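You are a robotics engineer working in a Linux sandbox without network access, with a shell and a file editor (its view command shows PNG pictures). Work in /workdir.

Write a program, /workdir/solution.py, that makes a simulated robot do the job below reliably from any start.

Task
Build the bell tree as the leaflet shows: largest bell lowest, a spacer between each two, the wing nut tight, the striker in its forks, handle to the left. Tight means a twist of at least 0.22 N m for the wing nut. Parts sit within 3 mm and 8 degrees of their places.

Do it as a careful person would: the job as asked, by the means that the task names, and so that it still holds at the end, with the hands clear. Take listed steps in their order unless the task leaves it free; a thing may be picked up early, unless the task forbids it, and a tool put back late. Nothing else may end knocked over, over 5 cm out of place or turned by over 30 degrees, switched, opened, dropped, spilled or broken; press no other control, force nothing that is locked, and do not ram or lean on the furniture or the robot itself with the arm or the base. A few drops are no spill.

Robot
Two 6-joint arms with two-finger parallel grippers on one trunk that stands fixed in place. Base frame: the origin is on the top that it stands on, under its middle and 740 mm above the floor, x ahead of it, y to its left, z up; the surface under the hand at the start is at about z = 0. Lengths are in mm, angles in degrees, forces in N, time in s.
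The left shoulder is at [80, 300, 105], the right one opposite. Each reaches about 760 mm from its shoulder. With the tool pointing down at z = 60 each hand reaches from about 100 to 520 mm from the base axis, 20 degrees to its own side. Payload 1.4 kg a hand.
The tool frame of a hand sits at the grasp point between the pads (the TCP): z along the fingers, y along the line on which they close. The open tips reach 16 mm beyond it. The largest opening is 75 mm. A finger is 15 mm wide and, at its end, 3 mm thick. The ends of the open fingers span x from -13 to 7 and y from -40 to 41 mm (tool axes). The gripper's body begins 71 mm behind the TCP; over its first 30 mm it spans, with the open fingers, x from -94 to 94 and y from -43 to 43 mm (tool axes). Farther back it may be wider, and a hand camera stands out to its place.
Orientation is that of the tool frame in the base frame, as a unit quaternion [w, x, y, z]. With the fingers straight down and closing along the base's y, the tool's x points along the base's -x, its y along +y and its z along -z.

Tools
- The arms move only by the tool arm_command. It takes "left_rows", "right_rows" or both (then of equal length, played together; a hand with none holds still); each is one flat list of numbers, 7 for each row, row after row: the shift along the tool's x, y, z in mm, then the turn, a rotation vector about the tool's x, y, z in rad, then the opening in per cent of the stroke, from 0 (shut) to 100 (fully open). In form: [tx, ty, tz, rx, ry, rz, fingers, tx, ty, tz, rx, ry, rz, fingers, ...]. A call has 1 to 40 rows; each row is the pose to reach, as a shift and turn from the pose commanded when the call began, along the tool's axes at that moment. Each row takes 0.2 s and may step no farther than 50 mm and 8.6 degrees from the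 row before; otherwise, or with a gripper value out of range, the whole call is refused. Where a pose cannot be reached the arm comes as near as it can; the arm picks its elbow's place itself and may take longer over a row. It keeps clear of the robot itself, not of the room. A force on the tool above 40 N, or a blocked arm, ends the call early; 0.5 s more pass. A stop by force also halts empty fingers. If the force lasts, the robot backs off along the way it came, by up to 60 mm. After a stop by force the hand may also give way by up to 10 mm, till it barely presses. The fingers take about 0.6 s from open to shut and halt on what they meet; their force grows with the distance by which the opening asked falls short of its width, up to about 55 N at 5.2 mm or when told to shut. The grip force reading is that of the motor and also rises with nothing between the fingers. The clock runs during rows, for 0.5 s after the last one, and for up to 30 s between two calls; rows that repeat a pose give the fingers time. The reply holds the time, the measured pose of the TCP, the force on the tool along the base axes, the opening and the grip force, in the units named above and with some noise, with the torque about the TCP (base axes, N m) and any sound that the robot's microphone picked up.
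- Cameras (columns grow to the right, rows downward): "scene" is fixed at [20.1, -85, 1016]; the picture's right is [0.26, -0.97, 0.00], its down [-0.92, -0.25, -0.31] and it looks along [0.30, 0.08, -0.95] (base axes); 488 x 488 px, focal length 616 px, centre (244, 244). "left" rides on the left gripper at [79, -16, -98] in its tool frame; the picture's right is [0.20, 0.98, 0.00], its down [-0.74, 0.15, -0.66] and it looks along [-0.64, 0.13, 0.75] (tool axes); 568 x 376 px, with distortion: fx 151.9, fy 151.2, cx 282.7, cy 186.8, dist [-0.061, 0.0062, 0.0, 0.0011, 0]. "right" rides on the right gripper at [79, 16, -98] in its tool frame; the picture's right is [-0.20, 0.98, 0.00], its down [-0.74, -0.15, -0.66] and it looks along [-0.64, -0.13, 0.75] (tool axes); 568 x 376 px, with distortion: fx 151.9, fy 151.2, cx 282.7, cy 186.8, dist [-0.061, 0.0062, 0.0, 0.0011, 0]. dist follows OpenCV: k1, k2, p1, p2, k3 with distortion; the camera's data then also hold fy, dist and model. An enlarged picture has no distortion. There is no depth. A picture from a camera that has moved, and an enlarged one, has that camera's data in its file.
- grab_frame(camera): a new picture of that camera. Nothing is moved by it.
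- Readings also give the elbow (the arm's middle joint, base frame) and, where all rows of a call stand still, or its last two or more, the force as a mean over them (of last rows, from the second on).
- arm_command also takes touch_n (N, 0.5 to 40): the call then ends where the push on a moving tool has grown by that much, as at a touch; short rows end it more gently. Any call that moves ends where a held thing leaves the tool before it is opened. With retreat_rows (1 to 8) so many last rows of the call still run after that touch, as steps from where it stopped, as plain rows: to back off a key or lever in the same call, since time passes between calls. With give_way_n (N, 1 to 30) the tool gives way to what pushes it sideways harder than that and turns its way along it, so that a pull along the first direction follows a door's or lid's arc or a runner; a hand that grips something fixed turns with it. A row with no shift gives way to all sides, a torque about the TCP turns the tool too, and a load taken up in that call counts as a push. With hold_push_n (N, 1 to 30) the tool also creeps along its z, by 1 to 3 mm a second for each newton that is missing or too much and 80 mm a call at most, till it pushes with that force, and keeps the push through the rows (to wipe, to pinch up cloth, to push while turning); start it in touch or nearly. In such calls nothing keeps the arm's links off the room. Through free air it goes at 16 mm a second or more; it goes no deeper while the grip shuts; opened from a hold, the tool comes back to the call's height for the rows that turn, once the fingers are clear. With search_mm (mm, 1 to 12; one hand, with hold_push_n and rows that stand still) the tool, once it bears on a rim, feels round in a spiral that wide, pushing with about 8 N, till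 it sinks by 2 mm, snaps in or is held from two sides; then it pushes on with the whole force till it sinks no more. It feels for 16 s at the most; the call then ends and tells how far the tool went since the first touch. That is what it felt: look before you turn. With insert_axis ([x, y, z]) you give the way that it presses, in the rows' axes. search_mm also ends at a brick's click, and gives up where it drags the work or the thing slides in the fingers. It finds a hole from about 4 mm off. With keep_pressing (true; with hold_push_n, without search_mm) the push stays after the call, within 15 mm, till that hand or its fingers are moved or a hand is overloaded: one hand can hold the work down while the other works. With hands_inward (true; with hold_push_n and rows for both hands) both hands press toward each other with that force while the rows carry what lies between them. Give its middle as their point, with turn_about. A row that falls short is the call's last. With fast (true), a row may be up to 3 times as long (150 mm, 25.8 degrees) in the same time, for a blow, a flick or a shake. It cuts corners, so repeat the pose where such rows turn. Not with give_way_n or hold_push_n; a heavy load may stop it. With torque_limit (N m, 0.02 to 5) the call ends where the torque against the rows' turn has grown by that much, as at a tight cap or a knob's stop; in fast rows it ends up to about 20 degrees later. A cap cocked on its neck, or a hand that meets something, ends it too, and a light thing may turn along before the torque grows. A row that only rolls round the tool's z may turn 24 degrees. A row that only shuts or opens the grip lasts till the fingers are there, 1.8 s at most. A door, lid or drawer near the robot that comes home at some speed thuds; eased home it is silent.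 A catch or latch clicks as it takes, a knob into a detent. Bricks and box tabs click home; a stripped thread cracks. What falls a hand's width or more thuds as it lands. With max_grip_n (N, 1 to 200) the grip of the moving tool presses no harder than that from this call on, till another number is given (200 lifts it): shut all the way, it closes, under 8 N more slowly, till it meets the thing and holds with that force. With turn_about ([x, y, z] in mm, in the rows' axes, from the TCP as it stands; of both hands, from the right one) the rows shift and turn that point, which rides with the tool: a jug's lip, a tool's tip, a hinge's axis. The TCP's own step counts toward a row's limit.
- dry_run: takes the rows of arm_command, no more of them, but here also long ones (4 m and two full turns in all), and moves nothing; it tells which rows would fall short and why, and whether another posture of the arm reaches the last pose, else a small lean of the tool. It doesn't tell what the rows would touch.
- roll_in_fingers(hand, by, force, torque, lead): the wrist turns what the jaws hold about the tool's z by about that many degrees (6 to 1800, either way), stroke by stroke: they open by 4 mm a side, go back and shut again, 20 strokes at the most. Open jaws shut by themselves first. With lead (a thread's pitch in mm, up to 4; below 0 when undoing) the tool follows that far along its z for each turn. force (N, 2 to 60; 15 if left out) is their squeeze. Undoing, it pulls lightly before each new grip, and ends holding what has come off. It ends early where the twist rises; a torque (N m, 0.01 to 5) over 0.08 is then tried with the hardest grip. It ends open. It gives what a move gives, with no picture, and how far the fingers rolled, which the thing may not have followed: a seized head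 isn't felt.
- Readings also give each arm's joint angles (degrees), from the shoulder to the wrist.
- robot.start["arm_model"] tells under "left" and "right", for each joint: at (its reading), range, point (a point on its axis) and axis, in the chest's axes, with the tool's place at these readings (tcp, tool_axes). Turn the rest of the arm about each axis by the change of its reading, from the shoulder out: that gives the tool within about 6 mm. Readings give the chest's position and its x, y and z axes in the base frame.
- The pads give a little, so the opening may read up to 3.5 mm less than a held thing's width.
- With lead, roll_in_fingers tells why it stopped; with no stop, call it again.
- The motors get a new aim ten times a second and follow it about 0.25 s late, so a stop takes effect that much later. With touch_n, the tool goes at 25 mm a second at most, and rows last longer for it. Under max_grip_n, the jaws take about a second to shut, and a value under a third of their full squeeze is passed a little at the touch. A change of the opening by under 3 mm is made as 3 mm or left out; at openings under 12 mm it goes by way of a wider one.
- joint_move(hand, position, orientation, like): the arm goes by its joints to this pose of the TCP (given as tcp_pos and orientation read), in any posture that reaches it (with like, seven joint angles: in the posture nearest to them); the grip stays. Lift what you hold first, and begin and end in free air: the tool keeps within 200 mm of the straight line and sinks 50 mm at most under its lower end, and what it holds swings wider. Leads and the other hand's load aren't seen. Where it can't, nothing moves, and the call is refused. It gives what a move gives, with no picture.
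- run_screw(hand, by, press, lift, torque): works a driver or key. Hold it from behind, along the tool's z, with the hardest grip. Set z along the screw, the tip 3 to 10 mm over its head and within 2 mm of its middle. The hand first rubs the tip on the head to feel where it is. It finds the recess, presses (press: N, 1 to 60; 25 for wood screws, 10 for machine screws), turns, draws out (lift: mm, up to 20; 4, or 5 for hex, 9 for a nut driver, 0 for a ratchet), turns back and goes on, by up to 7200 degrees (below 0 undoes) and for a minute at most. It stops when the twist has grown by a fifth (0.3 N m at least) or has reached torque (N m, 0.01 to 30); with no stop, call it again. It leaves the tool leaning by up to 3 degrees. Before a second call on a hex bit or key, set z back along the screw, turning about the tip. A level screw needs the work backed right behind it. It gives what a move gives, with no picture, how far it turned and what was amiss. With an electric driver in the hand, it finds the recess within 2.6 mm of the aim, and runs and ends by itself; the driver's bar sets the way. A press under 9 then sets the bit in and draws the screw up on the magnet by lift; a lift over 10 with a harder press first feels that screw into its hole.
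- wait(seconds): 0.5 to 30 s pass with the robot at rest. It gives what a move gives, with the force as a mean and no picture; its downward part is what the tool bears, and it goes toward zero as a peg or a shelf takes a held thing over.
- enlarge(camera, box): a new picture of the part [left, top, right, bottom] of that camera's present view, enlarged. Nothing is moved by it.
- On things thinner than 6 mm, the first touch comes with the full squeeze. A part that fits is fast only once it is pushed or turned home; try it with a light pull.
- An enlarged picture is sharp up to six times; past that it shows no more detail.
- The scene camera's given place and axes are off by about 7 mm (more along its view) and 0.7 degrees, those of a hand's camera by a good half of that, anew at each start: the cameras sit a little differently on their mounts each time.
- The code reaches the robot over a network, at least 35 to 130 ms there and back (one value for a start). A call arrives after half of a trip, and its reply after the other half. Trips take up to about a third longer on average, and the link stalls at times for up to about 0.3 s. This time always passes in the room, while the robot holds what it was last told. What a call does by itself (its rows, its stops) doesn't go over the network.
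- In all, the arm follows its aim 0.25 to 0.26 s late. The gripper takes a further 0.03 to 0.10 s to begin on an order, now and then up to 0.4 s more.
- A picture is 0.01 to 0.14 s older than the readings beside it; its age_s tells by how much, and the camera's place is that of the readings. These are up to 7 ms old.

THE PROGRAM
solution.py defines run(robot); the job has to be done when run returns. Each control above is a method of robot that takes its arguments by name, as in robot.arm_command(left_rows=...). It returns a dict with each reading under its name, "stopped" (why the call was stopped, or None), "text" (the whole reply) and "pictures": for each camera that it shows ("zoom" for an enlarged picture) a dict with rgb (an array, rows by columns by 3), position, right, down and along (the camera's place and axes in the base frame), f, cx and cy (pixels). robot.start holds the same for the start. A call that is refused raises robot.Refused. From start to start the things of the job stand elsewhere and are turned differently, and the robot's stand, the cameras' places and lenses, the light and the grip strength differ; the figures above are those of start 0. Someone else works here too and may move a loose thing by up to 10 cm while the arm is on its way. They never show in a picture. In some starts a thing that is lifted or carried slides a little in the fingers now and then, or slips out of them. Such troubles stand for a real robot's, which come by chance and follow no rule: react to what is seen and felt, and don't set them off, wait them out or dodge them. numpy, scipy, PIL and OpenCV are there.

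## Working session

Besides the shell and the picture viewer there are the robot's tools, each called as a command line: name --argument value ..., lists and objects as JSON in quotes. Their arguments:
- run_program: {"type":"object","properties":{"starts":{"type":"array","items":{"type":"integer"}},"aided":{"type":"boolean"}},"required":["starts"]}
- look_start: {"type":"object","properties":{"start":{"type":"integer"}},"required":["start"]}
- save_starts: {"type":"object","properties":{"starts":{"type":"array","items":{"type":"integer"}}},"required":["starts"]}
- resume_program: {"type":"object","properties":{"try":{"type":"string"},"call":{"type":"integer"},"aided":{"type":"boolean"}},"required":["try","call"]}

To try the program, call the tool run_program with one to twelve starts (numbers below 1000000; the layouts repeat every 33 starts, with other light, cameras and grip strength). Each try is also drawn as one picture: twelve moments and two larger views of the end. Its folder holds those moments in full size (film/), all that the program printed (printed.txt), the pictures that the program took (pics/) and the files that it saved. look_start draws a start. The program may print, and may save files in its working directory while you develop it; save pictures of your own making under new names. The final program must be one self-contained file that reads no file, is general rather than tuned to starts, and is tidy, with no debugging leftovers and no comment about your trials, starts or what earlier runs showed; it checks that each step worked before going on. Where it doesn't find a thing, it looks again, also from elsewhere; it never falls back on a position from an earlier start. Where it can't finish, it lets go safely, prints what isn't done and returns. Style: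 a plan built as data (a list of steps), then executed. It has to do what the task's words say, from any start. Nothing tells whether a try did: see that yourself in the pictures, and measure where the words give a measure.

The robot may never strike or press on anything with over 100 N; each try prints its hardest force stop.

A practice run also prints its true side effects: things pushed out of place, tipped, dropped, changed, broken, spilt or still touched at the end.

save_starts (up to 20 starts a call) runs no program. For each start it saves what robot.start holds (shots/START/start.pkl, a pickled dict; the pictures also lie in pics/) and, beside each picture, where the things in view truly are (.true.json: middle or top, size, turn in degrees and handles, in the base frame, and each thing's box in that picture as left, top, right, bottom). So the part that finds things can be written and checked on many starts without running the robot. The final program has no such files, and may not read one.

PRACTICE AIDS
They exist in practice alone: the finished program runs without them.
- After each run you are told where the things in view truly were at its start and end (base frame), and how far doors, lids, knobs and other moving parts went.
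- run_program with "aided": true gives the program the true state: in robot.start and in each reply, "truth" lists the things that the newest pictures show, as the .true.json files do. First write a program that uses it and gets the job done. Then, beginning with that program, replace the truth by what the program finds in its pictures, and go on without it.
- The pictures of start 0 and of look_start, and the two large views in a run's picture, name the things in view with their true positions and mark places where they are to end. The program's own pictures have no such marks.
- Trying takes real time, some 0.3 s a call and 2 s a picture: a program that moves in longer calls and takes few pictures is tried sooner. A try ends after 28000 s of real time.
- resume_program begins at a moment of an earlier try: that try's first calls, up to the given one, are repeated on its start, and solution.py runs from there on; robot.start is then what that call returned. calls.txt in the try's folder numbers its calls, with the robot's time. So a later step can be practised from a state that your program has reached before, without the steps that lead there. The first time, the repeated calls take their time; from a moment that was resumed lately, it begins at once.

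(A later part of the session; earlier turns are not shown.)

```bash
cd /workdir && cat src/a_geom.py src/b_kin.py src/c_shapes.py
```

```text
import collections
import contextlib
import copy
import itertools

import cv2
import numpy as np
from scipy.optimize import least_squares
from scipy.sparse.csgraph import dijkstra
from scipy.spatial.transform import Rotation

# Lengths are in mm and angles in degrees.

# ---------------------------------------------------------------- geometry

X, Y, Z = np.eye(3)
DOWN = np.diag([-1.0, 1.0, -1.0])


def cos(angle):
    return np.cos(np.radians(angle))


def sin(angle):
    return np.sin(np.radians(angle))


def rot_x(a):
    return np.array([[1, 0, 0], [0, cos(a), -sin(a)], [0, sin(a), cos(a)]])


def rot_y(a):
    return np.array([[cos(a), 0, sin(a)], [0, 1, 0], [-sin(a), 0, cos(a)]])


def rot_z(a):
    return np.array([[cos(a), -sin(a), 0], [sin(a), cos(a), 0], [0, 0, 1]])


def turn(vector):
    """The rotation matrix of a rotation vector."""
    return cv2.Rodrigues(np.radians(np.asarray(vector, float)))[0]


def turn_of(matrix):
    """The rotation vector of a rotation matrix."""
    return np.degrees(Rotation.from_matrix(matrix).as_rotvec())


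def size(vector):
    return float(np.linalg.norm(vector))


def unit(vector):
    return vector / (np.linalg.norm(vector, axis=-1, keepdims=True) + 1e-12)


def angle_between(a, b):
    return float(np.degrees(np.arctan2(size(np.cross(a, b)), np.dot(a, b))))


def swing(a, b):
    """The least rotation that takes the direction a to the direction b."""
    return turn(unit(np.cross(a, b)) * angle_between(a, b))


def bearing(vector):
    return float(np.degrees(np.arctan2(vector[1], vector[0])))


def wrap(angle, period=360.0):
    return (angle + period / 2) % period - period / 2


def aim(heading, lean):
    """The tool's axes with the fingers leaning from straight down towards a heading."""
    return rot_z(heading) @ rot_y(-lean) @ DOWN


class Pose:
    """A rigid placement: pose @ pose chains two, pose(points) carries points."""

    def __init__(self, p=(0, 0, 0), R=None):
        self.p = np.array(p, float)
        self.R = np.eye(3) if R is None else np.array(R, float)

    def __call__(self, points):
        return np.asarray(points, float) @ self.R.T + self.p

    def __matmul__(self, other):
        return Pose(self(other.p), self.R @ other.R)

    def inverse(self):
        return Pose(-self.R.T @ self.p, self.R.T)

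    def shifted(self, by):
        return Pose(self.p + by, self.R)

    def turned(self, R, about):
        return Pose(R @ (self.p - about) + about, R @ self.R)

    def towards(self, other, share):
        return Pose(self.p + (other.p - self.p) * share, turn(turn_of(other.R @ self.R.T) * share) @ self.R)

    @property
    def yaw(self):
        return bearing(self.R[:, 0])

    @property
    def tilt(self):
        return angle_between(self.R[:, 2], Z)


# ---------------------------------------------------------------- the arms' kinematics

SIDE = {'left': 1.0, 'right': -1.0}
JOINT_LOW = np.array([-148.0, -88.0, 28.0, -88.0, 2.0, -118.0])
JOINT_HIGH = np.array([173.0, 118.0, 175.0, 88.0, 178.0, 118.0])
UPPER_ARM, FOREARM, WRIST_DROP = 264.0, np.array([245.0, 0.0, 60.0]), 74.0
WRIST_IN_TOOL = np.array([-44.0, 0.0, -166.3])
TIP = np.array([0.0, 0.0, 16.0])


def arm_base(hand):
    return np.array([60.0, 300.0 * SIDE[hand], 105.0])


def arm_chain(hand, q):
    """The shoulder, the elbow, the wrist's first joint and the wrist's middle, and the tool's pose."""
    s = SIDE[hand]
    R = rot_z(-s * q[0])
    points = [arm_base(hand) + R @ (20 * X)]
    for angle, link in ((q[1], UPPER_ARM * Z), (q[2] - 90, FOREARM), (q[3] - 90, -WRIST_DROP * Z)):
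        R = R @ rot_y(angle)
        points.append(points[-1] + R @ link)
    R = R @ rot_x(s * (q[4] - 90)) @ rot_z(s * q[5]) @ DOWN
    return points, Pose(points[-1] - R @ WRIST_IN_TOOL, R)


def tool_pose(hand, q):
    return arm_chain(hand, q)[1]


def joints_for(hand, pose):
    """The joint angles that give a tool pose, or None where it lies too far off."""
    s = SIDE[hand]
    wrist = pose(WRIST_IN_TOOL) - arm_base(hand)
    heading = bearing(wrist)
    M = rot_z(-heading) @ pose.R @ DOWN
    pitch, roll = bearing([M[2, 2], M[0, 2]]), bearing([M[1, 1], M[1, 0]])
    sideways = -np.degrees(np.arcsin(np.clip(M[1, 2], -1, 1)))
    reach = np.array([size(wrist[:2]) - 20 + WRIST_DROP * sin(pitch), wrist[2] + WRIST_DROP * cos(pitch)])
    bend = (UPPER_ARM ** 2 + size(reach) ** 2 - size(FOREARM) ** 2) / (2 * UPPER_ARM * size(reach))
    if abs(bend) > 1:
        return None
    shoulder = 90 - bearing(reach) - np.degrees(np.arccos(bend))
    forearm = bearing(FOREARM[::2]) - bearing(reach - UPPER_ARM * np.array([sin(shoulder), cos(shoulder)]))
    return np.array([-s * heading, shoulder, forearm - shoulder + 90, pitch - forearm + 90, 90 + s * sideways, s * roll])


def joint_room(q):
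    """How far the joints are from their nearest end."""
    return -99.0 if q is None else float(min((q - JOINT_LOW).min(), (JOINT_HIGH - q).min()))


# ---------------------------------------------------------------- the parts' shapes

class Piece:
    """A convex piece of a part, with the kind of edge that its outline makes in a picture.

    A piece hides the outlines of the other pieces of its layer and of the layers below.
    A flat piece shows only from the side that it faces.
    """

    def __init__(self, points, edge, layer=0, weight=1.0, facing=None):
        self.points = np.asarray(points, float)
        self.edge, self.layer, self.weight, self.facing = edge, layer, weight, facing


def lathe(profile, count=48, centre=(0, 0, 0)):
    """Points on the rings (radius, height) of a round body."""
    a = np.arange(count) * 360.0 / count
    return np.vstack([np.c_[r * cos(a), r * sin(a), np.full(count, z)] for r, z in profile]) + centre


def block(xs, ys, zs):
    return np.array(list(itertools.product(xs, ys, zs)), float)


def chamfered(radius, low, high, by):
    return [(radius - by, low), (radius, low + by), (radius, high - by), (radius - by, high)]


def mouth(radius, height, edge, facing=Z):
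    return Piece(lathe([(radius, height)]), edge, layer=1, facing=facing)


BELL_WIDTHS = (96, 88, 80, 72, 64, 56)
BOSS_HEIGHT, BOSS_RADIUS, BELL_BORE_LENGTH, BORE_RADIUS = 9.0, 10.0, 11.0, 4.5
SPACER_HEIGHT, SPACER_RADIUS = 10.0, 9.5
HUB_HEIGHT, HUB_RADIUS = 10.9, 8.5
PLATE, PLATE_FOOT, FLANGE_TOP = np.array([85.3, 68.5, 17.0]), 3.2, 21.0
ROD = np.array([0.0, 13.5, 0.0])
ROD_TOP, THREAD_FOOT, SLEEVE_TOP, PITCH = 178.0, 166.0, 50.0, 1.25
FORK_X, FORK_Y, FORK_FLOOR, FORK_TOP = 35.0, -52.5, 29.0, 39.0


def bell_height(width):
    return 11.0 + width / 4


def bell_shape(width):
    """A bell, with the origin at the middle of its rim."""
    top, t = bell_height(width), np.linspace(0, 85, 18)
    dome = np.c_[width / 2 * cos(t) ** 0.57, (top - BOSS_HEIGHT) * sin(t) ** 1.25]
    return [Piece(lathe(dome, 72), 'gold'),
            Piece(lathe(chamfered(BOSS_RADIUS, top - BOSS_HEIGHT - 1, top, 0.8)), 'gold'),
            mouth(BORE_RADIUS, top, 'dark')]


def spacer_shape():
    return [Piece(lathe(chamfered(SPACER_RADIUS, 0, SPACER_HEIGHT, 0.7)), 'red')]


def nut_shape():
    """The wing nut, with the origin under the middle of its hub and the wings along x."""
    wing = np.array([(7, 0.9), (14.2, 4.2), (21, 13.3), (21, 20), (20, 21), (14.2, 21), (7, 10.8)])
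    wings = [np.array([(side * x, y, z) for x, z in wing for y in (-1.85, 1.85)]) for side in (1, -1)]
    hub = lathe(chamfered(HUB_RADIUS, 0, HUB_HEIGHT, 0.6))
    return [Piece(points, 'any') for points in (hub, *wings)] + [mouth(4.4, HUB_HEIGHT, 'any'), mouth(4.2, 0, 'any', -Z)]


def striker_shape():
    """The striker, with the origin at the middle of its axis, x towards its head and a flat side down."""
    def bar(profile, count):
        return lathe(profile, count)[:, [2, 0, 1]]
    return [Piece(bar(chamfered(8.4, -87.5, -40, 1.5), 6), 'any'),
            Piece(bar(chamfered(8.25, 75.8, 87.5, 1.3), 6), 'gold'),
            Piece(bar([(2.55, -41), (2.55, 76)], 16), 'gold')]


def plate_points():
    ball = unit(np.vstack([lathe([(1, z) for z in (-1, -0.4, 0, 0.4, 1)], 16), Z, -Z]))
    corners = block((-1, 1), (-1, 1), (-1, 1))
    middle = Z * (PLATE[2] + PLATE_FOOT) / 2
    return np.vstack([middle + corner * (PLATE - middle - 3) + 3 * ball[(ball * corner > -0.01).all(1)] for corner in corners])


def fork_pieces():
    pieces = []
    for x in (-FORK_X, FORK_X):
        xs = (x - 4, x + 4)
        pieces.append(block(xs, (FORK_Y - 9, FORK_Y + 9), (PLATE[2], FORK_FLOOR)))
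        for s in (-1, 1):
            pieces.append(np.vstack([block(xs, (FORK_Y + 4 * s, FORK_Y + 9 * s), (FORK_FLOOR - 1, FORK_TOP - 3.5)),
                                     block(xs, (FORK_Y + 6.5 * s, FORK_Y + 9 * s), (FORK_TOP,))]))
    return [Piece(points, 'bright', layer=1, weight=0.5) for points in pieces]


def rod_piece(low):
    return Piece(lathe([(4, low), (4, ROD_TOP - 1.3), (2.7, ROD_TOP)], 48, ROD), 'any', layer=20)


def stand_shape(covered=SLEEVE_TOP):
    return [Piece(plate_points(), 'dark'), *fork_pieces(),
            Piece(lathe([(18, FLANGE_TOP)], 72, ROD), 'bright', layer=1),
            Piece(lathe([(9, FLANGE_TOP), (9, SLEEVE_TOP)], 48, ROD), 'any', layer=2, weight=0.5),
            rod_piece(covered)]


# ---------------------------------------------------------------- the gripper's shape

def finger_section(opening, side, z, thickness=None):
    """The corners of a cut through a finger, in the tool's frame."""
    back, face = 16.0 - z, opening / 2 + 0.2
    return block((5.0, -6.1 - 0.89 * back), (side * face, side * (face + (thickness or 2.75 + 0.18 * back))), (z,))


def finger_tips(opening):
    pieces = []
    for side in (1, -1):
        cuts = [finger_section(opening, side, z) for z in (16, -3, -1, -30)]
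        pieces += [Piece(np.vstack(cuts[:2]), 'dark'), Piece(np.vstack(cuts[2:]), None)]
    return pieces


def gripper_bodies(opening):
    """Convex bodies that together cover the gripper as its own camera sees it."""
    bodies = [block((-92, 8), (-64, 64), (-69, -105)), lathe([(34, -100), (34, -200)], 16, (-44, 0, 0))]
    for side in (1, -1):
        knee = finger_section(opening, side, -7)
        bodies.append(np.vstack([finger_section(opening, side, 16), knee]))
        bodies.append(np.vstack([knee, finger_section(opening, side, -55, 28), finger_section(opening, side, -72, 27)]))
    return bodies
```

```bash
cd /workdir && cat src/d_vision.py src/e_arm.py
```

```text
# ---------------------------------------------------------------- pictures

MIXES = {'gold': (0.5, 0.5, -1.0), 'red': (1.0, -1.0, 0.0), 'bright': (0.33, 0.33, 0.33), 'dark': (-0.33, -0.33, -0.33)}


class View:
    """A picture without distortion and the pose of its camera."""

    def __init__(self, picture, pose=None):
        self.rgb = np.asarray(picture['rgb'], np.float32)
        self.pose = pose or camera_pose(picture)
        self.f = float(picture['f'])
        self.centre = np.array([picture['cx'], picture['cy']], float) - 0.5
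        self.shape = self.rgb.shape[:2]
        self.hidden = np.zeros(self.shape, np.uint8)
        self.maps = {}

    def depth(self, points):
        return (np.asarray(points, float) - self.pose.p) @ self.pose.R[:, 2]

    def project(self, points):
        v = (np.asarray(points, float) - self.pose.p) @ self.pose.R
        return v[..., :2] / np.maximum(v[..., 2:], 5.0) * self.f + self.centre

    def rays(self, pixels):
        v = (np.asarray(pixels, float) - self.centre) / self.f
        return unit(np.concatenate([v, np.ones_like(v[..., :1])], -1) @ self.pose.R.T)

    def within(self, pixels, border=2):
        pixels = np.asarray(pixels)
        return ((pixels >= border) & (pixels <= np.array(self.shape[::-1]) - 1 - border)).all(-1)

    def outline(self, points):
        pixels = np.clip(self.project(points), -2e4, 2e4).astype(np.float32)
        return cv2.convexHull(pixels)[:, 0]

    def mask(self, points):
        mask = np.zeros(self.shape, np.uint8)
        if self.depth(points).max() > 5:
            cv2.fillConvexPoly(mask, np.round(self.outline(points) * 8).astype(np.int32), 1, shift=3)
        return mask

    def hide(self, points, margin=2):
        """Leave out of all fits what a convex body covers."""
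        disc = cv2.getStructuringElement(cv2.MORPH_ELLIPSE, (2 * margin + 1,) * 2)
        self.hidden |= cv2.dilate(self.mask(points), disc)

    def shown(self, pixels):
        u = np.clip(np.round(pixels).astype(int), 0, np.array(self.shape[::-1]) - 1)
        return self.within(pixels) & (self.hidden[u[..., 1], u[..., 0]] == 0)

    def edge_map(self, edge):
        """A picture that falls by about 1 across an outline of that kind, from inside to outside."""
        if edge not in self.maps:
            level = cv2.blur(self.rgb.mean(2), (61, 61)) + 30
            image = self.rgb / level[..., None] * 2.2 if edge == 'any' else self.rgb @ np.float32(MIXES[edge]) / level * 1.5
            self.maps[edge] = cv2.GaussianBlur(image, (0, 0), 0.7)
        return self.maps[edge]

    def grain(self, edge):
        if (edge, 'grain') not in self.maps:
            steps = np.atleast_3d(np.diff(self.edge_map(edge)[::4], axis=1))
            self.maps[edge, 'grain'] = float(np.median(np.linalg.norm(steps, axis=2)))
        return self.maps[edge, 'grain']

    def shrunk(self, factor):
        """The same view with its pixels larger by a factor."""
        (cx, cy), scale = (self.centre + 0.5) / factor, {'dsize': None, 'fx': 1 / factor, 'fy': 1 / factor}
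        view = View({'rgb': cv2.resize(self.rgb, interpolation=cv2.INTER_AREA, **scale),
                     'f': self.f / factor, 'cx': cx, 'cy': cy}, self.pose)
        view.hidden = cv2.resize(self.hidden, interpolation=cv2.INTER_NEAREST, **scale)
        return view

    def slopes(self, edge, blur):
        if (edge, blur) not in self.maps:
            image = cv2.GaussianBlur(self.edge_map(edge), (0, 0), blur) * blur * 0.3
            self.maps[edge, blur] = cv2.Sobel(image, -1, 1, 0), cv2.Sobel(image, -1, 0, 1)
        return self.maps[edge, blur]


def camera_pose(picture):
    axes = np.column_stack([picture['right'], picture['down'], picture['along']])
    return Pose(picture['position'], Rotation.from_matrix(axes).as_matrix())


def sample(image, pixels):
    pixels = np.asarray(pixels, np.float32)
    return cv2.remap(image, pixels[..., 0], pixels[..., 1], cv2.INTER_LINEAR, borderMode=cv2.BORDER_REPLICATE)


def inside_by(hull, pixels):
    """How far pixels lie inside a convex outline."""
    along = np.roll(hull, -1, 0) - hull
    keep = np.linalg.norm(along, axis=1) > 1e-3
    inward = unit(along[keep])[:, ::-1] * [-1, 1]
    return (pixels @ inward.T - (hull[keep] * inward).sum(1)).min(1, initial=1e6)


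def trace(view, pieces, pose, spacing=5.0):
    """Points along the visible outline of each piece: (piece, points in the part's frame, pixels, normals)."""
    outlines = []
    for piece in pieces:
        world = pose(piece.points)
        facing = piece.facing is None or unit(view.pose.p - world.mean(0)) @ pose.R @ piece.facing > 0.2
        if facing and view.depth(world).min() > 10:
            pixels = view.project(world)
            order = cv2.convexHull(pixels.astype(np.float32), returnPoints=False)[:, 0]
            if len(order) > 2:
                outlines.append((piece, order, pixels[order], view.depth(world[order])))
    traced = []
    for piece, order, hull, depth in outlines:
        if not piece.edge:
            continue
        along = np.roll(hull, -1, 0) - hull
        length = np.linalg.norm(along, axis=1) + 1e-9
        ends = np.cumsum(length)
        count = int(np.clip(ends[-1] / spacing, 12, 400))
        at = (np.arange(count) + 0.5) * ends[-1] / count
        i = np.searchsorted(ends, at)
        j = (i + 1) % len(order)
        share = 1 - (ends[i] - at) / length[i]
        pixels = hull[i] + along[i] * share[:, None]
        share = (share * depth[i] / (share * depth[i] + (1 - share) * depth[j]))[:, None]
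        points = piece.points[order[i]] * (1 - share) + piece.points[order[j]] * share
        normals = unit(along[i])[:, ::-1] * [1, -1]
        keep = view.shown(pixels)
        for other, _, cover, _ in outlines:
            if other is not piece and other.layer >= piece.layer:
                keep &= inside_by(cover, pixels) < -1.5
        if keep.any():
            traced.append((piece, points[keep], pixels[keep], normals[keep]))
    return traced


def edge_offsets(view, edge, pixels, normals, reach):
    """How far along each normal the edge lies, and how strong it is."""
    steps = np.arange(-reach - 1, reach + 1.01, 0.5)
    lines = pixels[:, None] + steps[None, :, None] * normals[:, None]
    across = normals[:, None, ::-1] * [1, -1]
    image = view.edge_map(edge)
    profile = sum(sample(image, lines + across * k) for k in (-1.5, 0, 1.5)) / 3
    fall = profile[:, :-2] - profile[:, 2:]
    fall = np.linalg.norm(fall, axis=2) if edge == 'any' else fall
    steps = steps[1:-1]
    peak = (fall[:, 1:-1] >= fall[:, :-2]) & (fall[:, 1:-1] > fall[:, 2:])
    merit = peak * np.sqrt(np.maximum(fall[:, 1:-1], 0)) * np.exp(-0.7 * (steps[1:-1] / reach) ** 2)
    i, k = np.arange(len(pixels)), merit.argmax(1) + 1
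    a, b, c = fall[i, k - 1], fall[i, k], fall[i, k + 1]
    offsets = steps[k] + np.clip(0.25 * (a - c) / np.minimum(a - 2 * b + c, -1e-6), -0.3, 0.3)
    return offsets, np.where(merit.max(1) > 0, b - 2 * view.grain(edge), 0.0)


class Fit:
    """A part's pose as fitted to pictures, with the share of its outline that was found."""

    def __init__(self, pose, support, count, shares):
        self.pose, self.support, self.count, self.shares = pose, support, count, shares


def fit_outline(views, pieces, start, slack, prior=None, anchor=(0, 0, 0), reaches=(10, 6, 4, 2.5, 2, 2)):
    """Move a part until its outline lies on the edges in the pictures.

    slack: how far the anchor (x, y, z) and the turn (about x, y, z) may be from the prior pose.
    """
    prior, pose, firm = prior or start, start, 1 / np.asarray(slack, float) ** 2
    shares = {}
    for reach in reaches:
        pivot, rows, misses, weights, shares = pose(anchor), [], [], [], {}
        for view in views:
            for piece, points, pixels, normals in trace(view, pieces, pose):
                offsets, strength = edge_offsets(view, piece.edge, pixels, normals, reach)
                world = pose(points)
                local = (world - view.pose.p) @ view.pose.R
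                slope = np.c_[normals, -(normals * local[:, :2]).sum(1) / local[:, 2]] * view.f / local[:, 2:]
                slope = slope @ view.pose.R.T
                rows.append(np.c_[slope, np.radians(np.cross(world - pivot, slope))])
                misses.append(offsets)
                weights.append(np.clip((strength - 0.02) / 0.06, 0, 1) * piece.weight)
                shares.setdefault(piece, []).extend((strength > 0.03) & (np.abs(offsets) < 1.2))
        if not rows:
            break
        rows, misses, weights = np.vstack(rows), np.concatenate(misses), np.concatenate(weights)
        away = np.r_[pivot - prior(anchor), turn_of(pose.R @ prior.R.T)]
        step = np.zeros(6)
        for scale in (1.0, 0.5, 0.3, 0.25):
            w = weights / (1 + ((misses - rows @ step) / (scale * reach)) ** 2) ** 2 / (0.45 * reach) ** 2
            normal = rows.T @ (rows * w[:, None]) + np.diag(firm)
            step = np.linalg.solve(normal, rows.T @ (w * misses) - firm * away)
        pose = pose.turned(turn(step[3:]), pivot).shifted(step[:3])
    found = np.concatenate([[]] + list(shares.values()))
    return Fit(pose, found.mean() if len(found) else 0.0, int(found.sum()),
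               {piece: float(np.mean(hits)) for piece, hits in shares.items()})


def slide_outline(view, pieces, pose, reach):
    """Swing a part about the camera, by up to reach pixels, to where its outline meets the most edge."""
    reach = int(np.clip(reach, 6, 110))
    step = 2 + reach // 30
    blur = step + 0.5
    shifts = block(range(-reach, reach + 1, step), range(-reach, reach + 1, step), [0])[:, :2]
    merit, middle = np.zeros(len(shifts)), []
    for piece, _, pixels, normals in trace(view, pieces, pose, spacing=8.0):
        at = shifts[:, None] + pixels
        du, dv = (np.atleast_3d(sample(image, at)) for image in view.slopes(piece.edge, blur))
        rise, cross = (du * n[:, :1] + dv * n[:, 1:] for n in (normals, normals[:, ::-1] * [1, -1]))
        fall = np.linalg.norm(rise, axis=2) if piece.edge == 'any' else -rise[..., 0]
        merit += (np.clip(fall - np.linalg.norm(cross, axis=2), 0, 0.5) * view.shown(at)).sum(1) * piece.weight
        middle.append(pixels)
    if not middle:
        return pose
    middle = np.vstack(middle).mean(0)
    best = shifts[np.argmax(merit * (1 - 0.15 * (shifts ** 2).sum(1) / reach ** 2))]
    return pose.turned(swing(view.rays(middle), view.rays(middle + best)), view.pose.p)


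# ---------------------------------------------------------------- one arm: readings, moves and its camera

STROKE = 75.0
PLAY = np.array([0.4, 0.8, 0.9, 0.8, 0.6, 0.65])
ERROR_SIZES = np.array([2, 2, 2, 3, 3, 3, 20, 20, 20, 1, 1, 2, 1.5, 2.5])


class Trouble(Exception):
    """A step did not come off."""


def numbers(values):
    return [float(v) for v in np.ravel(values)]


def true_pose(hand, q, errors):
    """Where the fingers are at some readings, given the errors of the joints, the arm's foot and the gripper."""
    return Pose(errors[6:9], turn([*errors[9:11], 0])) @ tool_pose(hand, q + errors[:6]) @ Pose(errors[11:])


def pose_gap(a, b):
    """One length for how far two poses are apart, a degree counting as a millimetre."""
    return size(np.r_[a(TIP) - b(TIP), turn_of(a.R @ b.R.T)])


class Friction:
    """How far each joint rests from its command: a sag, and a play against the way it last moved."""

    def __init__(self):
        self.state = np.c_[np.zeros(6), PLAY]
        self.spread = np.tile(np.diag([0.3, 0.15]) ** 2, (6, 1, 1))

    def lag(self, way):
        return self.state[:, 0] - way * self.state[:, 1]

    def doubt(self, sag):
        self.spread[:, 0, 0] += sag ** 2

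    def learn(self, lag, way, moved):
        self.spread += np.diag([0.08, 0.02]) ** 2
        surprise = np.clip(lag - self.lag(way), -1.0, 1.0)
        for joint in np.flatnonzero(moved):
            h = np.array([1.0, -way[joint]])
            gain = self.spread[joint] @ h / (h @ self.spread[joint] @ h + 0.16 ** 2)
            self.state[joint] += gain * surprise[joint]
            self.spread[joint] -= np.outer(gain, h @ self.spread[joint])
        self.state[:, 1] = np.clip(self.state[:, 1], 0.3 * PLAY, 2 * PLAY)


class Arm:
    def __init__(self, robot, hand):
        self.robot, self.hand = robot, hand
        self.errors = np.zeros(len(ERROR_SIZES))
        self.friction = Friction()
        self.way = np.zeros(6)
        self.sent = None
        self.part = self.held = self.grasp = None
        self.calibrated = False
        self.read(robot.start)
        self.asked_opening = STROKE
        self.lens = robot.start['pictures'][hand]
        self.mount = Pose([79.0, -16.0 * SIDE[hand], -97.7], self.reading.R.T @ camera_pose(self.lens).R)

    def read(self, reply):
        self.reply = reply
        w, x, y, z = reply[self.hand + '_orientation']
        self.reading = Pose(reply[self.hand + '_tcp_pos'], Rotation.from_quat([x, y, z, w]).as_matrix())
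        coarse, fine = np.delete(reply[self.hand + '_joint angles'], 2), joints_for(self.hand, self.reading)
        self.q = fine if fine is not None and np.abs(fine - coarse).max() < 1.5 else coarse
        self.opening = reply[self.hand + '_opening']

    @property
    def pose(self):
        return self.place(self.q)

    def place(self, q):
        return true_pose(self.hand, q, self.errors)

    def solve(self, pose):
        """The readings at which the fingers have this pose, or None."""
        foot = Pose(self.errors[6:9], turn([*self.errors[9:11], 0]))
        q = joints_for(self.hand, foot.inverse() @ pose @ Pose(-self.errors[11:]))
        return None if q is None else q - self.errors[:6]

    def line(self, start, end, step=10.0):
        """The joint path of a straight move, or None where it leaves the arm's reach."""
        count = int(np.ceil(max(size(end.p - start.p) / step, size(turn_of(end.R @ start.R.T)) / 6, 1)))
        path = [self.solve(start.towards(end, k / count)) for k in range(1, count + 1)]
        return path if min(map(joint_room, path)) > 0.5 else None

    def rows(self, commands):
        back = tool_pose(self.hand, self.sent).inverse()
        steps = [back @ tool_pose(self.hand, q) for q in commands]
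        fingers = np.clip(self.asked_opening / STROKE * 100, 0, 100)
        return numbers([[*step.p, *np.radians(turn_of(step.R)), fingers] for step in steps])

    def take_over(self):
        """Command the place where the arm stands, so that the rows have a known start."""
        self.sent, self.way = np.clip(self.q, JOINT_LOW, JOINT_HIGH), np.zeros(6)
        pose = tool_pose(self.hand, self.sent)
        x, y, z, w = Rotation.from_matrix(pose.R).as_quat()
        self.read(self.robot.joint_move(hand=self.hand, position=numbers(pose.p), orientation=numbers([w, x, y, z]),
                                        like=numbers(np.insert(self.sent, 2, 0))))

    def divide(self, start, end, pace):
        """Even steps between two joint commands, each short enough for a row."""
        for count in itertools.count(int(np.abs(end - start).max() // 8) + 1):
            steps = np.linspace(start, end, count + 1)
            poses = [tool_pose(self.hand, q) for q in steps]
            if all(size(a.p - b.p) <= pace and size(turn_of(a.R @ b.R.T)) <= 7.5 for a, b in zip(poses, poses[1:])):
                return list(steps[1:])

    def send(self, commands, pace=45.0, hold=1, **options):
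        """Play joint commands as rows of at most pace mm."""
        if self.sent is None:
            self.take_over()
        rows = [self.sent]
        for q in commands:
            rows += self.divide(rows[-1], np.clip(q, JOINT_LOW - 1.5, JOINT_HIGH + 1.5), pace)
        rows = rows[1:] + rows[-1:] * hold
        while rows:
            turns = np.reshape(self.rows(rows[:40]), (-1, 7))[:, 3:6]
            count = 1
            while count < len(turns) and size(turns[count] - turns[count - 1]) < np.radians(8.5):
                count += 1
            self.read(self.robot.arm_command(**{self.hand + '_rows': self.rows(rows[:count])}, **options))
            self.sent, rows = rows[count - 1], rows[count:]
            if self.reply['stopped']:
                self.sent = None
                return False
        return True

    def follow(self, path, pace=45.0, hold=1, free=True, **options):
        """Go through joint readings; each command leads its joint by what the friction holds it back."""
        if self.sent is None:
            self.take_over()
        begin, turning, commands = self.q, self.q.copy(), [self.sent]
        for q in path:
            moves = (np.abs(q - turning) > 0.12) | ((q - turning) * self.way > 0)
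            way = np.where(moves, np.sign(q - turning), self.way)
            lag = self.friction.lag(way)
            if len(commands) == 1:
                commands.append(np.where(way != self.way, begin - self.friction.lag(0.8 * way), self.sent))
            turning, self.way = np.where(moves, q, turning), way
            commands.append(np.where(moves, q - lag, commands[-1]))
        done = self.send(commands[1:], pace, hold, **options)
        if done and free:
            self.friction.doubt(np.abs(self.q - begin).max() / 200)
            self.friction.learn(self.q - self.sent, self.way, (self.q - begin) * self.way > 0.4)
        return done

    def settle(self, goal, within=1.2, tries=6):
        """Nudge the joints till the fingers are at a pose; tells how far they are still off."""
        aim_q = self.solve(goal)
        for _ in range(tries if joint_room(aim_q) > -1 else 0):
            gap = pose_gap(self.pose, goal)
            if gap < within or self.sent is None:
                break
            miss = aim_q - self.q
            effect = np.array([pose_gap(self.place(self.q + step), self.pose) for step in np.diag(miss)])
            moves = effect > 0.3 * min(gap, 2 * within)
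            way = np.where(moves, np.sign(miss), self.way)
            slack = self.friction.lag(way) - (self.q - self.sent)
            change = np.where(way != self.way, 0.8 * miss - 0.8 * slack, miss + 0.04 * way)
            self.way, begin = way, self.q
            if self.send([self.sent + np.clip(change, -3, 3) * moves], hold=1):
                self.friction.learn(self.q - self.sent, way, (self.q - begin) * way > 0.2)
        return pose_gap(self.pose, goal)

    def go(self, goal, pace=30.0, within=None, **options):
        """Move the fingers along a straight line."""
        path = self.line(self.pose, goal, min(pace, 20.0))
        if path is None:
            raise Trouble(f'the {self.hand} arm cannot go straight on')
        done = self.follow(path, max(pace, 20.0), **options)
        if done and within:
            self.settle(goal, within)
        return done

    def grip(self, opening, **options):
        if self.sent is None:
            self.take_over()
        self.asked_opening = opening
        self.send([self.sent], hold=2, **options)
        return self.opening

    def relax(self):
        """Stop pressing on what the hand touches."""
        self.way = np.zeros(6)
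        self.send([self.q - self.friction.lag(self.way)])

    def twist(self):
        """The torque with which something resists a clockwise turn of the hand, seen from above."""
        return self.reply[self.hand + '_moment'][2]

    def holds(self):
        return self.grasp.width / 2 - 1 < self.opening < self.grasp.width + 4

    def load(self):
        return self.part.at(self.pose @ self.held)

    def rest(self, seconds=0.5):
        self.read(self.robot.wait(seconds=seconds))

    def camera(self):
        return self.pose @ self.mount

    def look(self, points, margin=1.15):
        """An enlarged picture that takes in some points."""
        local = self.camera().inverse()(np.atleast_2d(points))
        flat = np.clip(local[:, :2] / np.maximum(local[:, 2:], 10.0), -2.2, 2.2)
        r2 = np.minimum((flat ** 2).sum(1, keepdims=True), 5.0)
        k1, k2 = self.lens['dist'][:2]
        pixels = flat * (1 + k1 * r2 + k2 * r2 ** 2) * self.lens['f'] + [self.lens['cx'], self.lens['cy']]
        return self.picture(box_around(pixels, self.lens['rgb'].shape, margin))

    def picture(self, box=None):
        box = box or [0, 0, *self.lens['rgb'].shape[1::-1]]
        return View(self.robot.enlarge(camera=self.hand, box=box)['pictures']['zoom'], self.camera())

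    def sight(self, opening):
        """A test for which points, given in the tool's frame, the camera shows past the gripper."""
        view = View({'rgb': np.zeros((200, 300, 3)), 'f': 95, 'cx': 150, 'cy': 100}, self.mount)
        for body in gripper_bodies(opening):
            view.hide(body, 3)
        return lambda points: view.shown(view.project(points)) & (view.depth(points) > 40)

    def find_fingertips(self):
        """Set the camera's place on the hand right by where it sees the open fingertips."""
        pieces = finger_tips(self.opening)
        view = self.look(self.pose([(0, y, z) for y in (-50, 50) for z in (22, -8)]))
        view.pose = self.mount
        fits = []
        for nearer in (0, 8, -8):
            start = slide_outline(view, pieces, Pose(-nearer * self.mount.R[:, 2]), 40)
            fits.append(fit_outline([view], pieces, start, [9, 9, 9, 0.02, 0.02, 0.02], reaches=(12, 8, 5, 3, 2, 2)))
        best = max(fits, key=lambda fit: fit.count)
        if best.support > 0.8:
            self.mount = self.mount.shifted(-best.pose.p)
        return best.support > 0.8


def box_around(pixels, shape, margin):
    """A box with the picture's proportions, enlarged six times at most."""
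    whole = np.array(shape[1::-1], float)
    low, high = np.clip(pixels.min(0), 0, whole), np.clip(pixels.max(0), 0, whole)
    half = whole / 2 * np.clip(((high - low) / whole).max() * margin, 1 / 6, 1)
    middle = np.clip((low + high) / 2, half, whole - half)
    return [int(round(v)) for v in np.r_[middle - half, middle + half]]
```

```bash
cd /workdir && cat src/f_plan.py src/g_things.py src/h_find.py
```

```text
# ---------------------------------------------------------------- keeping clear

def solid(pose, middle, half=(0, 0), height=(0, 0), radius=0.0):
    """An upright prism over a rectangle whose corners are rounded by a radius."""
    return np.r_[pose(np.r_[middle, 0])[:2], np.mean(height), cos(pose.yaw), sin(pose.yaw), half,
                 np.ptp(height) / 2, radius]


def gaps_to(solids, points):
    """The distance of each point to each solid."""
    d = points[..., None, :] - solids[:, :3]
    c, s = solids[:, 3], solids[:, 4]
    u = np.maximum(np.abs(d[..., 0] * c + d[..., 1] * s) - solids[:, 5], 0)
    v = np.maximum(np.abs(d[..., 1] * c - d[..., 0] * s) - solids[:, 6], 0)
    side, top = np.hypot(u, v) - solids[:, 8], np.abs(d[..., 2]) - solids[:, 7]
    return np.hypot(np.maximum(side, 0), np.maximum(top, 0)) + np.minimum(np.maximum(side, top), 0)


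def robot_solids():
    origin = Pose()
    solids = [solid(origin, (0, 0), height=(0, 1100), radius=32), solid(origin, (0, 0), height=(0, 60), radius=58)]
    for hand in SIDE:
        foot = arm_base(hand)[:2]
        solids += [solid(origin, foot, (40, 104), (0, 42)), solid(origin, foot, height=(0, 145), radius=52)]
    return solids


ROBOT_SOLIDS = robot_solids()
LOOSE_HEIGHT = 36.0
FENCE_MARGIN = 120.0
FINGER_BALLS = np.array([(2.5, 2, 13.5, 2.5), (-4, 2, 13.5, 2.5), (1, 3, 4, 4), (-12, 3, 4, 4), (-1, 4, -8, 6),
                         (-21, 4, -8, 6), (-5, 9, -27, 10), (-33, 9, -27, 10), (-9, 14, -54, 15), (-42, 14, -54, 15),
                         (-74, 14, -62, 15)])
BODY_BALLS = np.array([(x, y, -88, 19) for x in (-12, -44, -76) for y in (-46, -15, 15, 46)] +
                      [(x, 0, -74, 11) for x in range(-84, -10, 12)] + [(-44, 0, -122, 36), (-44, 0, -162, 38)])


def hand_balls(arm, opening):
    """Balls (x, y, z, radius) in the tool's frame that cover the gripper and its camera."""
    fingers = FINGER_BALLS + [0, opening / 2, 0, 0]
    eye = np.array([79.0, -16.0 * SIDE[arm.hand], -98.0])
    stalk = [(*(eye + ([-10, 0, -125] - eye) * share), 8) for share in (0.3, 0.5, 0.7)]
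    return np.vstack([fingers, fingers * [1, -1, 1, 1], BODY_BALLS, [(*eye, 19)], stalk])


def link_balls(arm, q):
    shoulder, elbow, wrist, middle = arm_chain(arm.hand, q + arm.errors[:6])[0]
    upper = [(*(shoulder + (elbow - shoulder) * share), 42) for share in (0.4, 0.6, 0.8, 1)]
    fore = [(*(elbow + (wrist - elbow) * share), 50) for share in (0.2, 0.4, 0.6, 0.8)]
    return np.array([*upper, *fore, (*wrist, 40), (*middle, 40)])


def carried(pose, balls):
    return np.c_[pose(balls[:, :3]), balls[:, 3]]


def ball_gap(a, b):
    return (np.linalg.norm(a[:, None, :3] - b[:, :3], axis=2) - a[:, 3:] - b[:, 3]).min()


class Space:
    """The room that an arm has, with its fingers at some opening and with what it holds.

    The hand keeps near the fence round the things of the job, since walls may stand beyond the table.
    """

    def __init__(self, arm, other, solids, fence, opening, load):
        self.arm, self.solids, self.fence = arm, np.array(solids + ROBOT_SOLIDS), fence
        self.hand = np.vstack([hand_balls(arm, opening), np.reshape(load, (-1, 4))])
        self.load_count = len(load)
        self.other = np.vstack([link_balls(other, other.q), carried(other.pose, hand_balls(other, other.opening))])
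        self.other[:, 3] += 12

    def room(self, q, floor=LOOSE_HEIGHT):
        """The least gap between the arm at these readings and anything else.

        The gap to the floor is left out for the fingers and their load where that floor is the table itself.
        """
        if joint_room(q) < 0.5:
            return -99.0
        links, hand = link_balls(self.arm, q), carried(self.arm.place(q), self.hand)
        balls = np.vstack([hand, links[1:]])
        low = balls if floor else hand[2 * len(FINGER_BALLS):len(hand) - self.load_count]
        outer = np.vstack([hand, links[-2:]])
        return min((gaps_to(self.solids, balls[:, :3]) - balls[:, 3:]).min(), ball_gap(balls, self.other),
                   ball_gap(hand, links[:3]), (low[:, 2] - low[:, 3]).min() - floor,
                   (inside_by(self.fence, outer[:, :2]) + FENCE_MARGIN - outer[:, 3]).min())

    def room_at(self, pose, spare=4.0):
        """The gap at a working pose; it counts only if the joints have some degrees to spare there."""
        q = self.arm.solve(pose)
        return self.room(q, 0) if joint_room(q) > spare else -99.0

    def passable(self, a, b, need):
        count = int(np.ceil(joint_distance(a, b) / 20)) + 1
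        shares = sorted(np.arange(1, count) / count, key=lambda share: abs(share - 0.5))
        return all(self.room(q) > need(q) for q in (a + (b - a) * share for share in shares))

    def route(self, goal, margin=22.0):
        """Joint readings that lead to a goal in the clear, by way of poses drawn at random where need be."""
        ends = [(self.arm.place(q).p, self.room(q)) for q in (self.arm.q, goal)]

        def need(q):
            p = self.arm.place(q).p
            return min(margin, *(room - 3 + 0.25 * size(p - end) for end, room in ends))

        nodes, blocked, clear = [self.arm.q, goal], set(), set()
        random = np.random.RandomState(0)
        for _ in range(5):
            cost = np.array([[joint_distance(a, b) + 80 for a in nodes] for b in nodes])
            while True:
                for i, j in blocked:
                    cost[i, j] = cost[j, i] = 0
                before = dijkstra(cost, indices=0, return_predecessors=True)[1]
                if before[1] < 0:
                    break
                path = [1]
                while path[0]:
                    path.insert(0, before[path[0]])
                for hop in sorted(set(zip(path, path[1:])) - clear):
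                    if not self.passable(nodes[hop[0]], nodes[hop[1]], need):
                        blocked.add(hop)
                        break
                    clear.add(hop)
                else:
                    return [nodes[i] for i in path[1:]]
            drawn = (self.detour(nodes[0], goal, random) for _ in range(400))
            nodes += itertools.islice((q for q in drawn if joint_room(q) > 3 and self.room(q) > need(q)), 20)
        return None

    def detour(self, a, b, random):
        pose = self.arm.place(a + (b - a) * np.clip(random.uniform(-0.3, 1.3), 0, 1))
        outward = unit((pose.p - arm_base(self.arm.hand)) * [1, 1, 0])
        shift = Z * random.uniform(10, 220) + outward * random.uniform(-130, 70) + random.normal(0, 20, 3)
        level = pose.towards(Pose(pose.p, aim(bearing(outward), 35)), random.uniform(0, 1))
        return self.arm.solve(level.shifted(shift))


def joint_distance(a, b):
    return size((a - b) * [8, 7, 7, 4, 3, 2])


# ---------------------------------------------------------------- the things of the job

class Part:
    """A loose part. Its frame has z along its bore; seat and top are where it bears and is borne on in the stack."""

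    def __init__(self, kind, pose, width=0):
        self.kind, self.pose, self.width = kind, pose, width
        if kind == 'bell':
            self.shape, self.top = bell_shape(width), bell_height(width)
            self.seat, self.neck = self.top - BELL_BORE_LENGTH, self.top - BOSS_HEIGHT
        elif kind == 'spacer':
            self.shape, self.seat, self.neck, self.top = spacer_shape(), 0.0, 0.0, SPACER_HEIGHT
        elif kind == 'nut':
            self.shape, self.seat, self.neck, self.top = nut_shape(), 0.0, 1.0, HUB_HEIGHT
        else:
            self.shape, self.seat, self.neck, self.top = striker_shape(), 0.0, 0.0, 0.0
        self.points = np.vstack([piece.points for piece in self.shape])

    def __str__(self):
        return f'{self.width} mm bell' if self.kind == 'bell' else self.kind

    @property
    def middle(self):
        return (self.points.min(0) + self.points.max(0)) / 2

    @property
    def upright(self):
        return self.pose.tilt < 45

    def world(self):
        return self.pose(self.points)

    def at(self, pose):
        moved = copy.copy(self)
        moved.pose = pose
        return moved

    def resting(self, spot, R):
        """The part with these axes and its middle over a spot of the table."""
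        return self.at(Pose([*(spot[:2] - (R @ self.middle)[:2]), -(self.points @ R[2]).min()], R))

    def restings(self, spot, along=None):
        """The ways in which the part may lie at a spot; a striker lies along a direction, if that is known."""
        if self.kind == 'striker':
            axes = [rot_z(yaw) for yaw in (range(0, 360, 30) if along is None else (along, along + 180))]
        elif self.kind == 'nut':
            axes = [rot_z(yaw) for yaw in range(0, 180, 30)] + [rot_z(yaw) @ rot_x(90) for yaw in range(0, 360, 30)]
        else:
            axes = [np.eye(3)] + [rot_z(yaw) @ rot_x(90) for yaw in range(0, 180, 30) if self.kind == 'spacer']
        return [self.resting(spot, R) for R in axes]

    def solids(self):
        if self.kind == 'bell' and self.pose.tilt < 10:
            foot, r = self.pose.p[2], self.width / 2
            rings = ((r, 0.45 * self.neck), (0.85 * r, 0.75 * self.neck), (0.6 * r, self.neck - 1), (BOSS_RADIUS, self.top))
            return [solid(self.pose, (0, 0), height=(foot, foot + top), radius=radius) for radius, top in rings]
        world = self.world()
        middle, sides, yaw = cv2.minAreaRect(np.float32(world[:, :2]))
        return [solid(Pose([*middle, 0], rot_z(yaw)), (0, 0), np.array(sides) / 2, (world[:, 2].min(), world[:, 2].max()))]

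    def balls(self):
        """Balls in its own frame that cover it."""
        if self.kind == 'bell':
            ring = lathe([(self.width / 2 - 9, 8)], 12)
            return np.vstack([np.c_[ring, np.full(len(ring), 10.0)], [(0, 0, self.top - 10, 14)]])
        if self.kind == 'striker':
            return np.array([(x, 0, 0, 9 if x < -40 or x > 75 else 5) for x in np.linspace(-81, 81, 15)])
        return np.array([(0, 0, self.top / 2, 10.5)] + [(x, 0, 15, 7) for x in (-15, 15) if self.kind == 'nut'])


class Stand:
    def __init__(self, pose):
        self.pose, self.stack = pose, []

    def level(self, count=None):
        """The height on which the next part will bear, or the one after so many."""
        return SLEEVE_TOP + sum(part.top - part.seat for part in self.stack[:count])

    def place_for(self, part, count=None):
        """A part's pose in the stand's frame as the next in the stack, or after so many."""
        return Pose(ROD + Z * (self.level(count) - part.seat))

    def shape(self):
        pieces = stand_shape(self.level())
        for count, part in enumerate(self.stack):
            place = self.place_for(part, count)
            pieces += [Piece(place(piece.points), 'any', 3 + count, 0.6)
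                       for piece in part.shape if piece.layer == 0]
        return pieces

    def solids(self, rod=True):
        """The stand's bodies; without the rod, only the parts that stand out from it are among them."""
        solids = [solid(self.pose, (0, 0), PLATE[:2], (0, PLATE[2])),
                  *(solid(self.pose, (x, FORK_Y), (4, 9), (0, FORK_TOP)) for x in (-FORK_X, FORK_X))]
        for count, part in enumerate(self.stack):
            part.pose = self.pose @ self.place_for(part, count)
            solids += part.solids()[:None if rod else 2] if part.kind == 'bell' else []
        return solids + rod * [solid(self.pose, ROD[:2], height=(0, self.level()), radius=BOSS_RADIUS),
                               solid(self.pose, ROD[:2], height=(0, ROD_TOP), radius=4)]


LEAFLET_SLOPE = 0.57
LEAFLET_CORNERS = np.vstack([block((-210, 210), (0, 193), [0]), block((-210, 210), [151], [265])])


def leaflet_solids(pose):
    """The leaflet's easel as steps; its frame lies under the middle of its front edge, with y to the back."""
    fronts = np.arange(0, 265, 53) * LEAFLET_SLOPE
    return [solid(pose, (0, (front + 200) / 2), (220, (200 - front) / 2), (0, front / LEAFLET_SLOPE + 56))
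            for front in fronts]


# ---------------------------------------------------------------- finding things in a wide picture

def hide_robot(view, arms):
    ball = unit(block(*[(-1, 0, 1)] * 3))
    bodies = [lathe([(55, 0), (55, 60)], 12), lathe([(30, 0), (30, 400)], 8)]
    for arm in arms:
        foot = arm_base(arm.hand)
        joints = [foot, *arm_chain(arm.hand, arm.q + arm.errors[:6])[0]]
        bodies += [block((-42, 42), (-102, 102), (-70, -62)) + foot, lathe([(48, -70), (48, 0)], 12, foot)]
        bodies += [np.vstack([a + 42 * ball, b + 42 * ball]) for a, b in zip(joints, joints[1:])]
        bodies += [arm.pose(body) for body in gripper_bodies(arm.opening)]
    for body in bodies:
        if view.depth(body).min() > -40:
            view.hide(body)
    return view


def surfaces(view):
    """Which pixels show the table, which something golden or red, and which stand out from what is around them."""
    rgb = cv2.GaussianBlur(view.rgb, (0, 0), 0.7) + 8
    logs = np.log(rgb)
    blue, green, light = logs[..., 2] - logs[..., 0], logs[..., 1] - logs[..., 0], np.log(rgb.mean(2))
    rays = view.rays(np.stack(np.meshgrid(*map(np.arange, view.shape[::-1])), -1))
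    below = (rays[..., 2] < np.percentile(rays[..., 2], 40)) & (view.hidden == 0)
    bluest = below & (blue >= np.percentile(blue[below], 60))
    local = light - cv2.medianBlur(np.uint8(light * 45), 25) / 45
    blue, green, light = (image - np.median(image[bluest]) for image in (blue, green, light))
    red = (green < -0.55) & (green < 0.62 * blue)
    return {'table': (blue > -0.2) & (light > -1.1), 'red': red, 'gold': (blue < -1.0) & ~red,
            'steel': (blue < -0.2) & (blue > -0.9) & (light > -0.8), 'pale': light > -0.3,
            'speck': np.abs(local) > 0.17}


def search(probes, xs, ys, yaws):
    """The pose on the table at which groups of points meet the most evidence, and its score.

    A probe is (points, weight, [(view, evidence)]); evidence runs from -1 to 1.
    """
    def scores(places, yaw):
        total = 0
        for points, weight, pictures in probes:
            world = np.float32(places[:, None] + points @ rot_z(yaw).T)
            found = sum(sample(evidence, view.project(world)) for view, evidence in pictures)
            total = total + weight * np.clip(found, -1, 1).mean(1)
        return total

    for _ in range(2):
        places = block(xs, ys, [0])
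        table = np.array([scores(places, yaw) for yaw in yaws])
        i, j = np.unravel_index(table.argmax(), table.shape)
        pose = Pose(places[j], rot_z(yaws[i]))
        xs, ys, yaws = (best + (values[1] - values[0]) * np.linspace(-1.2, 1.2, 9)
                        for best, values in zip((*pose.p[:2], pose.yaw), (xs, ys, yaws)))
    return pose, table.max()


def evidence(view, values):
    """A blurred picture of evidence, which is 0 where the view shows nothing."""
    image = cv2.GaussianBlur(np.float32(values), (0, 0), 1.5) * (view.hidden == 0)
    image[[0, -1]] = image[:, [0, -1]] = 0
    return view, image


def guess_stand(view):
    """The stand's pose, but for half a turn, or None."""
    seen = surfaces(view)
    plate = [evidence(view, np.where(seen['table'], -1, np.where(seen['gold'] | seen['red'], 0, 1 - 0.5 * seen['pale'])))]
    xs, ys = np.linspace(-70, 70, 4), np.linspace(-54, 54, 4)
    around = np.vstack([block(xs, (-88, 88), [5]), block((-105, 105), ys, [5])])
    x, y = view.pose.p[:2]
    pose, score = search([(block(xs, ys, [10]), 1, plate), (around, -1, plate)],
                         np.arange(70, x + 480, 15), np.arange(y - 480, y + 480, 15), np.arange(0, 180, 12))
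    return pose if score > 1.2 else None


def guess_leaflet(views):
    """The leaflet's pose, by its print and by the free table before and beside it, or None."""
    printed, table = [], []
    for view in views:
        seen = surfaces(view)
        specks = cv2.blur(np.float32(seen['speck'] & ~seen['table'] & (view.hidden == 0)), (15, 15))
        paper = cv2.blur(np.float32(seen['pale'] & ~seen['table']), (15, 15)) > 0.4
        printed.append(evidence(view, np.where(seen['table'], -1, np.where(paper & (specks > 0.03), 1, -0.2))))
        table.append(evidence(view, np.where(seen['table'], 1, -1)))
    xs = np.linspace(-190, 190, 7)
    face = block(xs, [0], np.linspace(30, 235, 4))
    ends = block((-240, 240), [0], (0, 30, 90, 150, 210))
    face[:, 1], ends[:, 1] = LEAFLET_SLOPE * face[:, 2], LEAFLET_SLOPE * ends[:, 2]
    pose, score = search([(face, 1.5, printed), (ends, -0.7, printed), (block(xs, [-18], [0]), 0.5, table),
                          (block(xs, [12], [8]), -0.5, table)],
                         np.arange(250, 750, 25), np.arange(-400, 450, 25), np.arange(-150, -9, 10))
    return pose if score > 1.2 else None


def guess_nut(view, spot, doubt):
    """The nut near a spot, upright and on its side, by its upper faces, which mirror the ceiling."""
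    def mirrored(points):
        return np.vstack([points, np.array(points) * [-1, 1, 1]])

    ridge = np.array([(10, 0, 15), (13, 0, 19.3), (16, 0, 21), (19, 0, 21)])
    upright = (lathe([(6.2, HUB_HEIGHT)], 10), mirrored(ridge),
               np.vstack([mirrored(ridge + 5 * Y), mirrored(ridge - 5 * Y), block((-4, 4), (-11, 11), [HUB_HEIGHT])]))
    lying = (block((-3, 0, 3), [8], (2, 6, 10)), mirrored([(12, 1.7, 7), (13, 1.7, 13), (18, 1.7, 14), (16, 1.7, 19), (19, 1.7, 19)]),
             mirrored([(8, 1.7, 19), (12, 1.7, 24), (18, 1.7, 24), (24, 1.7, 20), (24, 1.7, 13), (19, 1.7, 7), (14, 1.7, 1)]))
    steel = [evidence(view, np.where(surfaces(view)['steel'], 1, -1))]
    guesses, reach = [], np.arange(-doubt, doubt + 1, 2.0)
    for R, (hub, wings, around), period in ((np.eye(3), upright, 180), (rot_x(90), lying, 360)):
        nut = Part('nut', Pose()).resting(np.zeros(3), R)
        pose, score = search([(nut.pose(hub), 0.4, steel), (nut.pose(wings), 0.6, steel), (nut.pose(around), -0.6, steel)],
                             spot[0] + reach, spot[1] + reach, np.arange(0, period, 10))
        guesses += [nut.at(pose @ nut.pose)] * bool(score > 0.5)
    return guesses


def blobs(mask):
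    """The middle, length, width and direction of each patch of a map, in cells."""
    for contour in cv2.findContours(np.uint8(mask), cv2.RETR_EXTERNAL, cv2.CHAIN_APPROX_SIMPLE)[0]:
        middle, (a, b), angle = cv2.minAreaRect(contour)
        yield np.array(middle), max(a, b) + 1, min(a, b) + 1, angle + 90 * (b > a)


def guess_parts(view, kind):
    """For each patch that may be a part of some kind, the ways in which it may lie there."""
    seen, cell = surfaces(view), 2.0
    corner = view.pose.p[:2] - 560
    plane = np.stack(np.meshgrid(*[np.arange(0, 1120, cell)] * 2), -1) + corner
    points = np.dstack([plane, np.full(plane.shape[:2], 7.0)])
    pixels = view.project(points)
    known = view.shown(pixels) & (view.depth(points) > 30) & (plane[..., 0] > 30)
    known &= np.linalg.norm(plane - view.pose.p[:2], axis=2) < min(560, 2.2 * view.pose.p[2])
    wanted = {'bell': seen['gold'], 'spacer': seen['red'], 'striker': ~seen['table'], 'nut': ~seen['table'] | seen['speck']}
    mask = np.uint8((sample(np.float32(wanted[kind]), pixels) > 0.4) & known)
    mask = cv2.morphologyEx(mask, cv2.MORPH_CLOSE, np.ones((5, 5)))
    table = np.float32(sample(np.float32(seen['table']), pixels) > 0.5) * known

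    def free_around(middle, radius):
        return sample(table, lathe([(radius / cell, 0)], 24)[None, :, :2] + middle).mean()

    guesses = []
    if kind == 'bell':
        outlines = cv2.findContours(mask, cv2.RETR_EXTERNAL, cv2.CHAIN_APPROX_SIMPLE)[0]
        room = cv2.distanceTransform(cv2.drawContours(mask, outlines, -1, 1, -1), cv2.DIST_L2, 5) * cell
        for _ in range(12):
            _, radius, _, middle = cv2.minMaxLoc(room)
            cv2.circle(room, middle, int((radius + 15) / cell), 0, -1)
            if 18 < radius < 60 and free_around(np.array(middle), radius + 14) > 0.15:
                widths = sorted(BELL_WIDTHS, key=lambda width: abs(width - 2 * radius - 4))
                guesses.append([Part(kind, Pose([*(corner + np.array(middle) * cell), 0]), width) for width in widths])
        return guesses
    (shortest, longest), widest = {'spacer': ((12, 42), 30), 'nut': ((14, 75), 50), 'striker': ((135, 220), 45)}[kind]
    for middle, length, width, angle in sorted(blobs(mask), key=lambda blob: -blob[1] * blob[2]):
        if shortest < length * cell < longest and 6 < width * cell < widest:
            if kind == 'spacer' or free_around(middle, length * cell / 2 + 10) > 0.4:
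                guesses.append(Part(kind, Pose()).restings(corner + middle * cell, angle))
    return guesses
```

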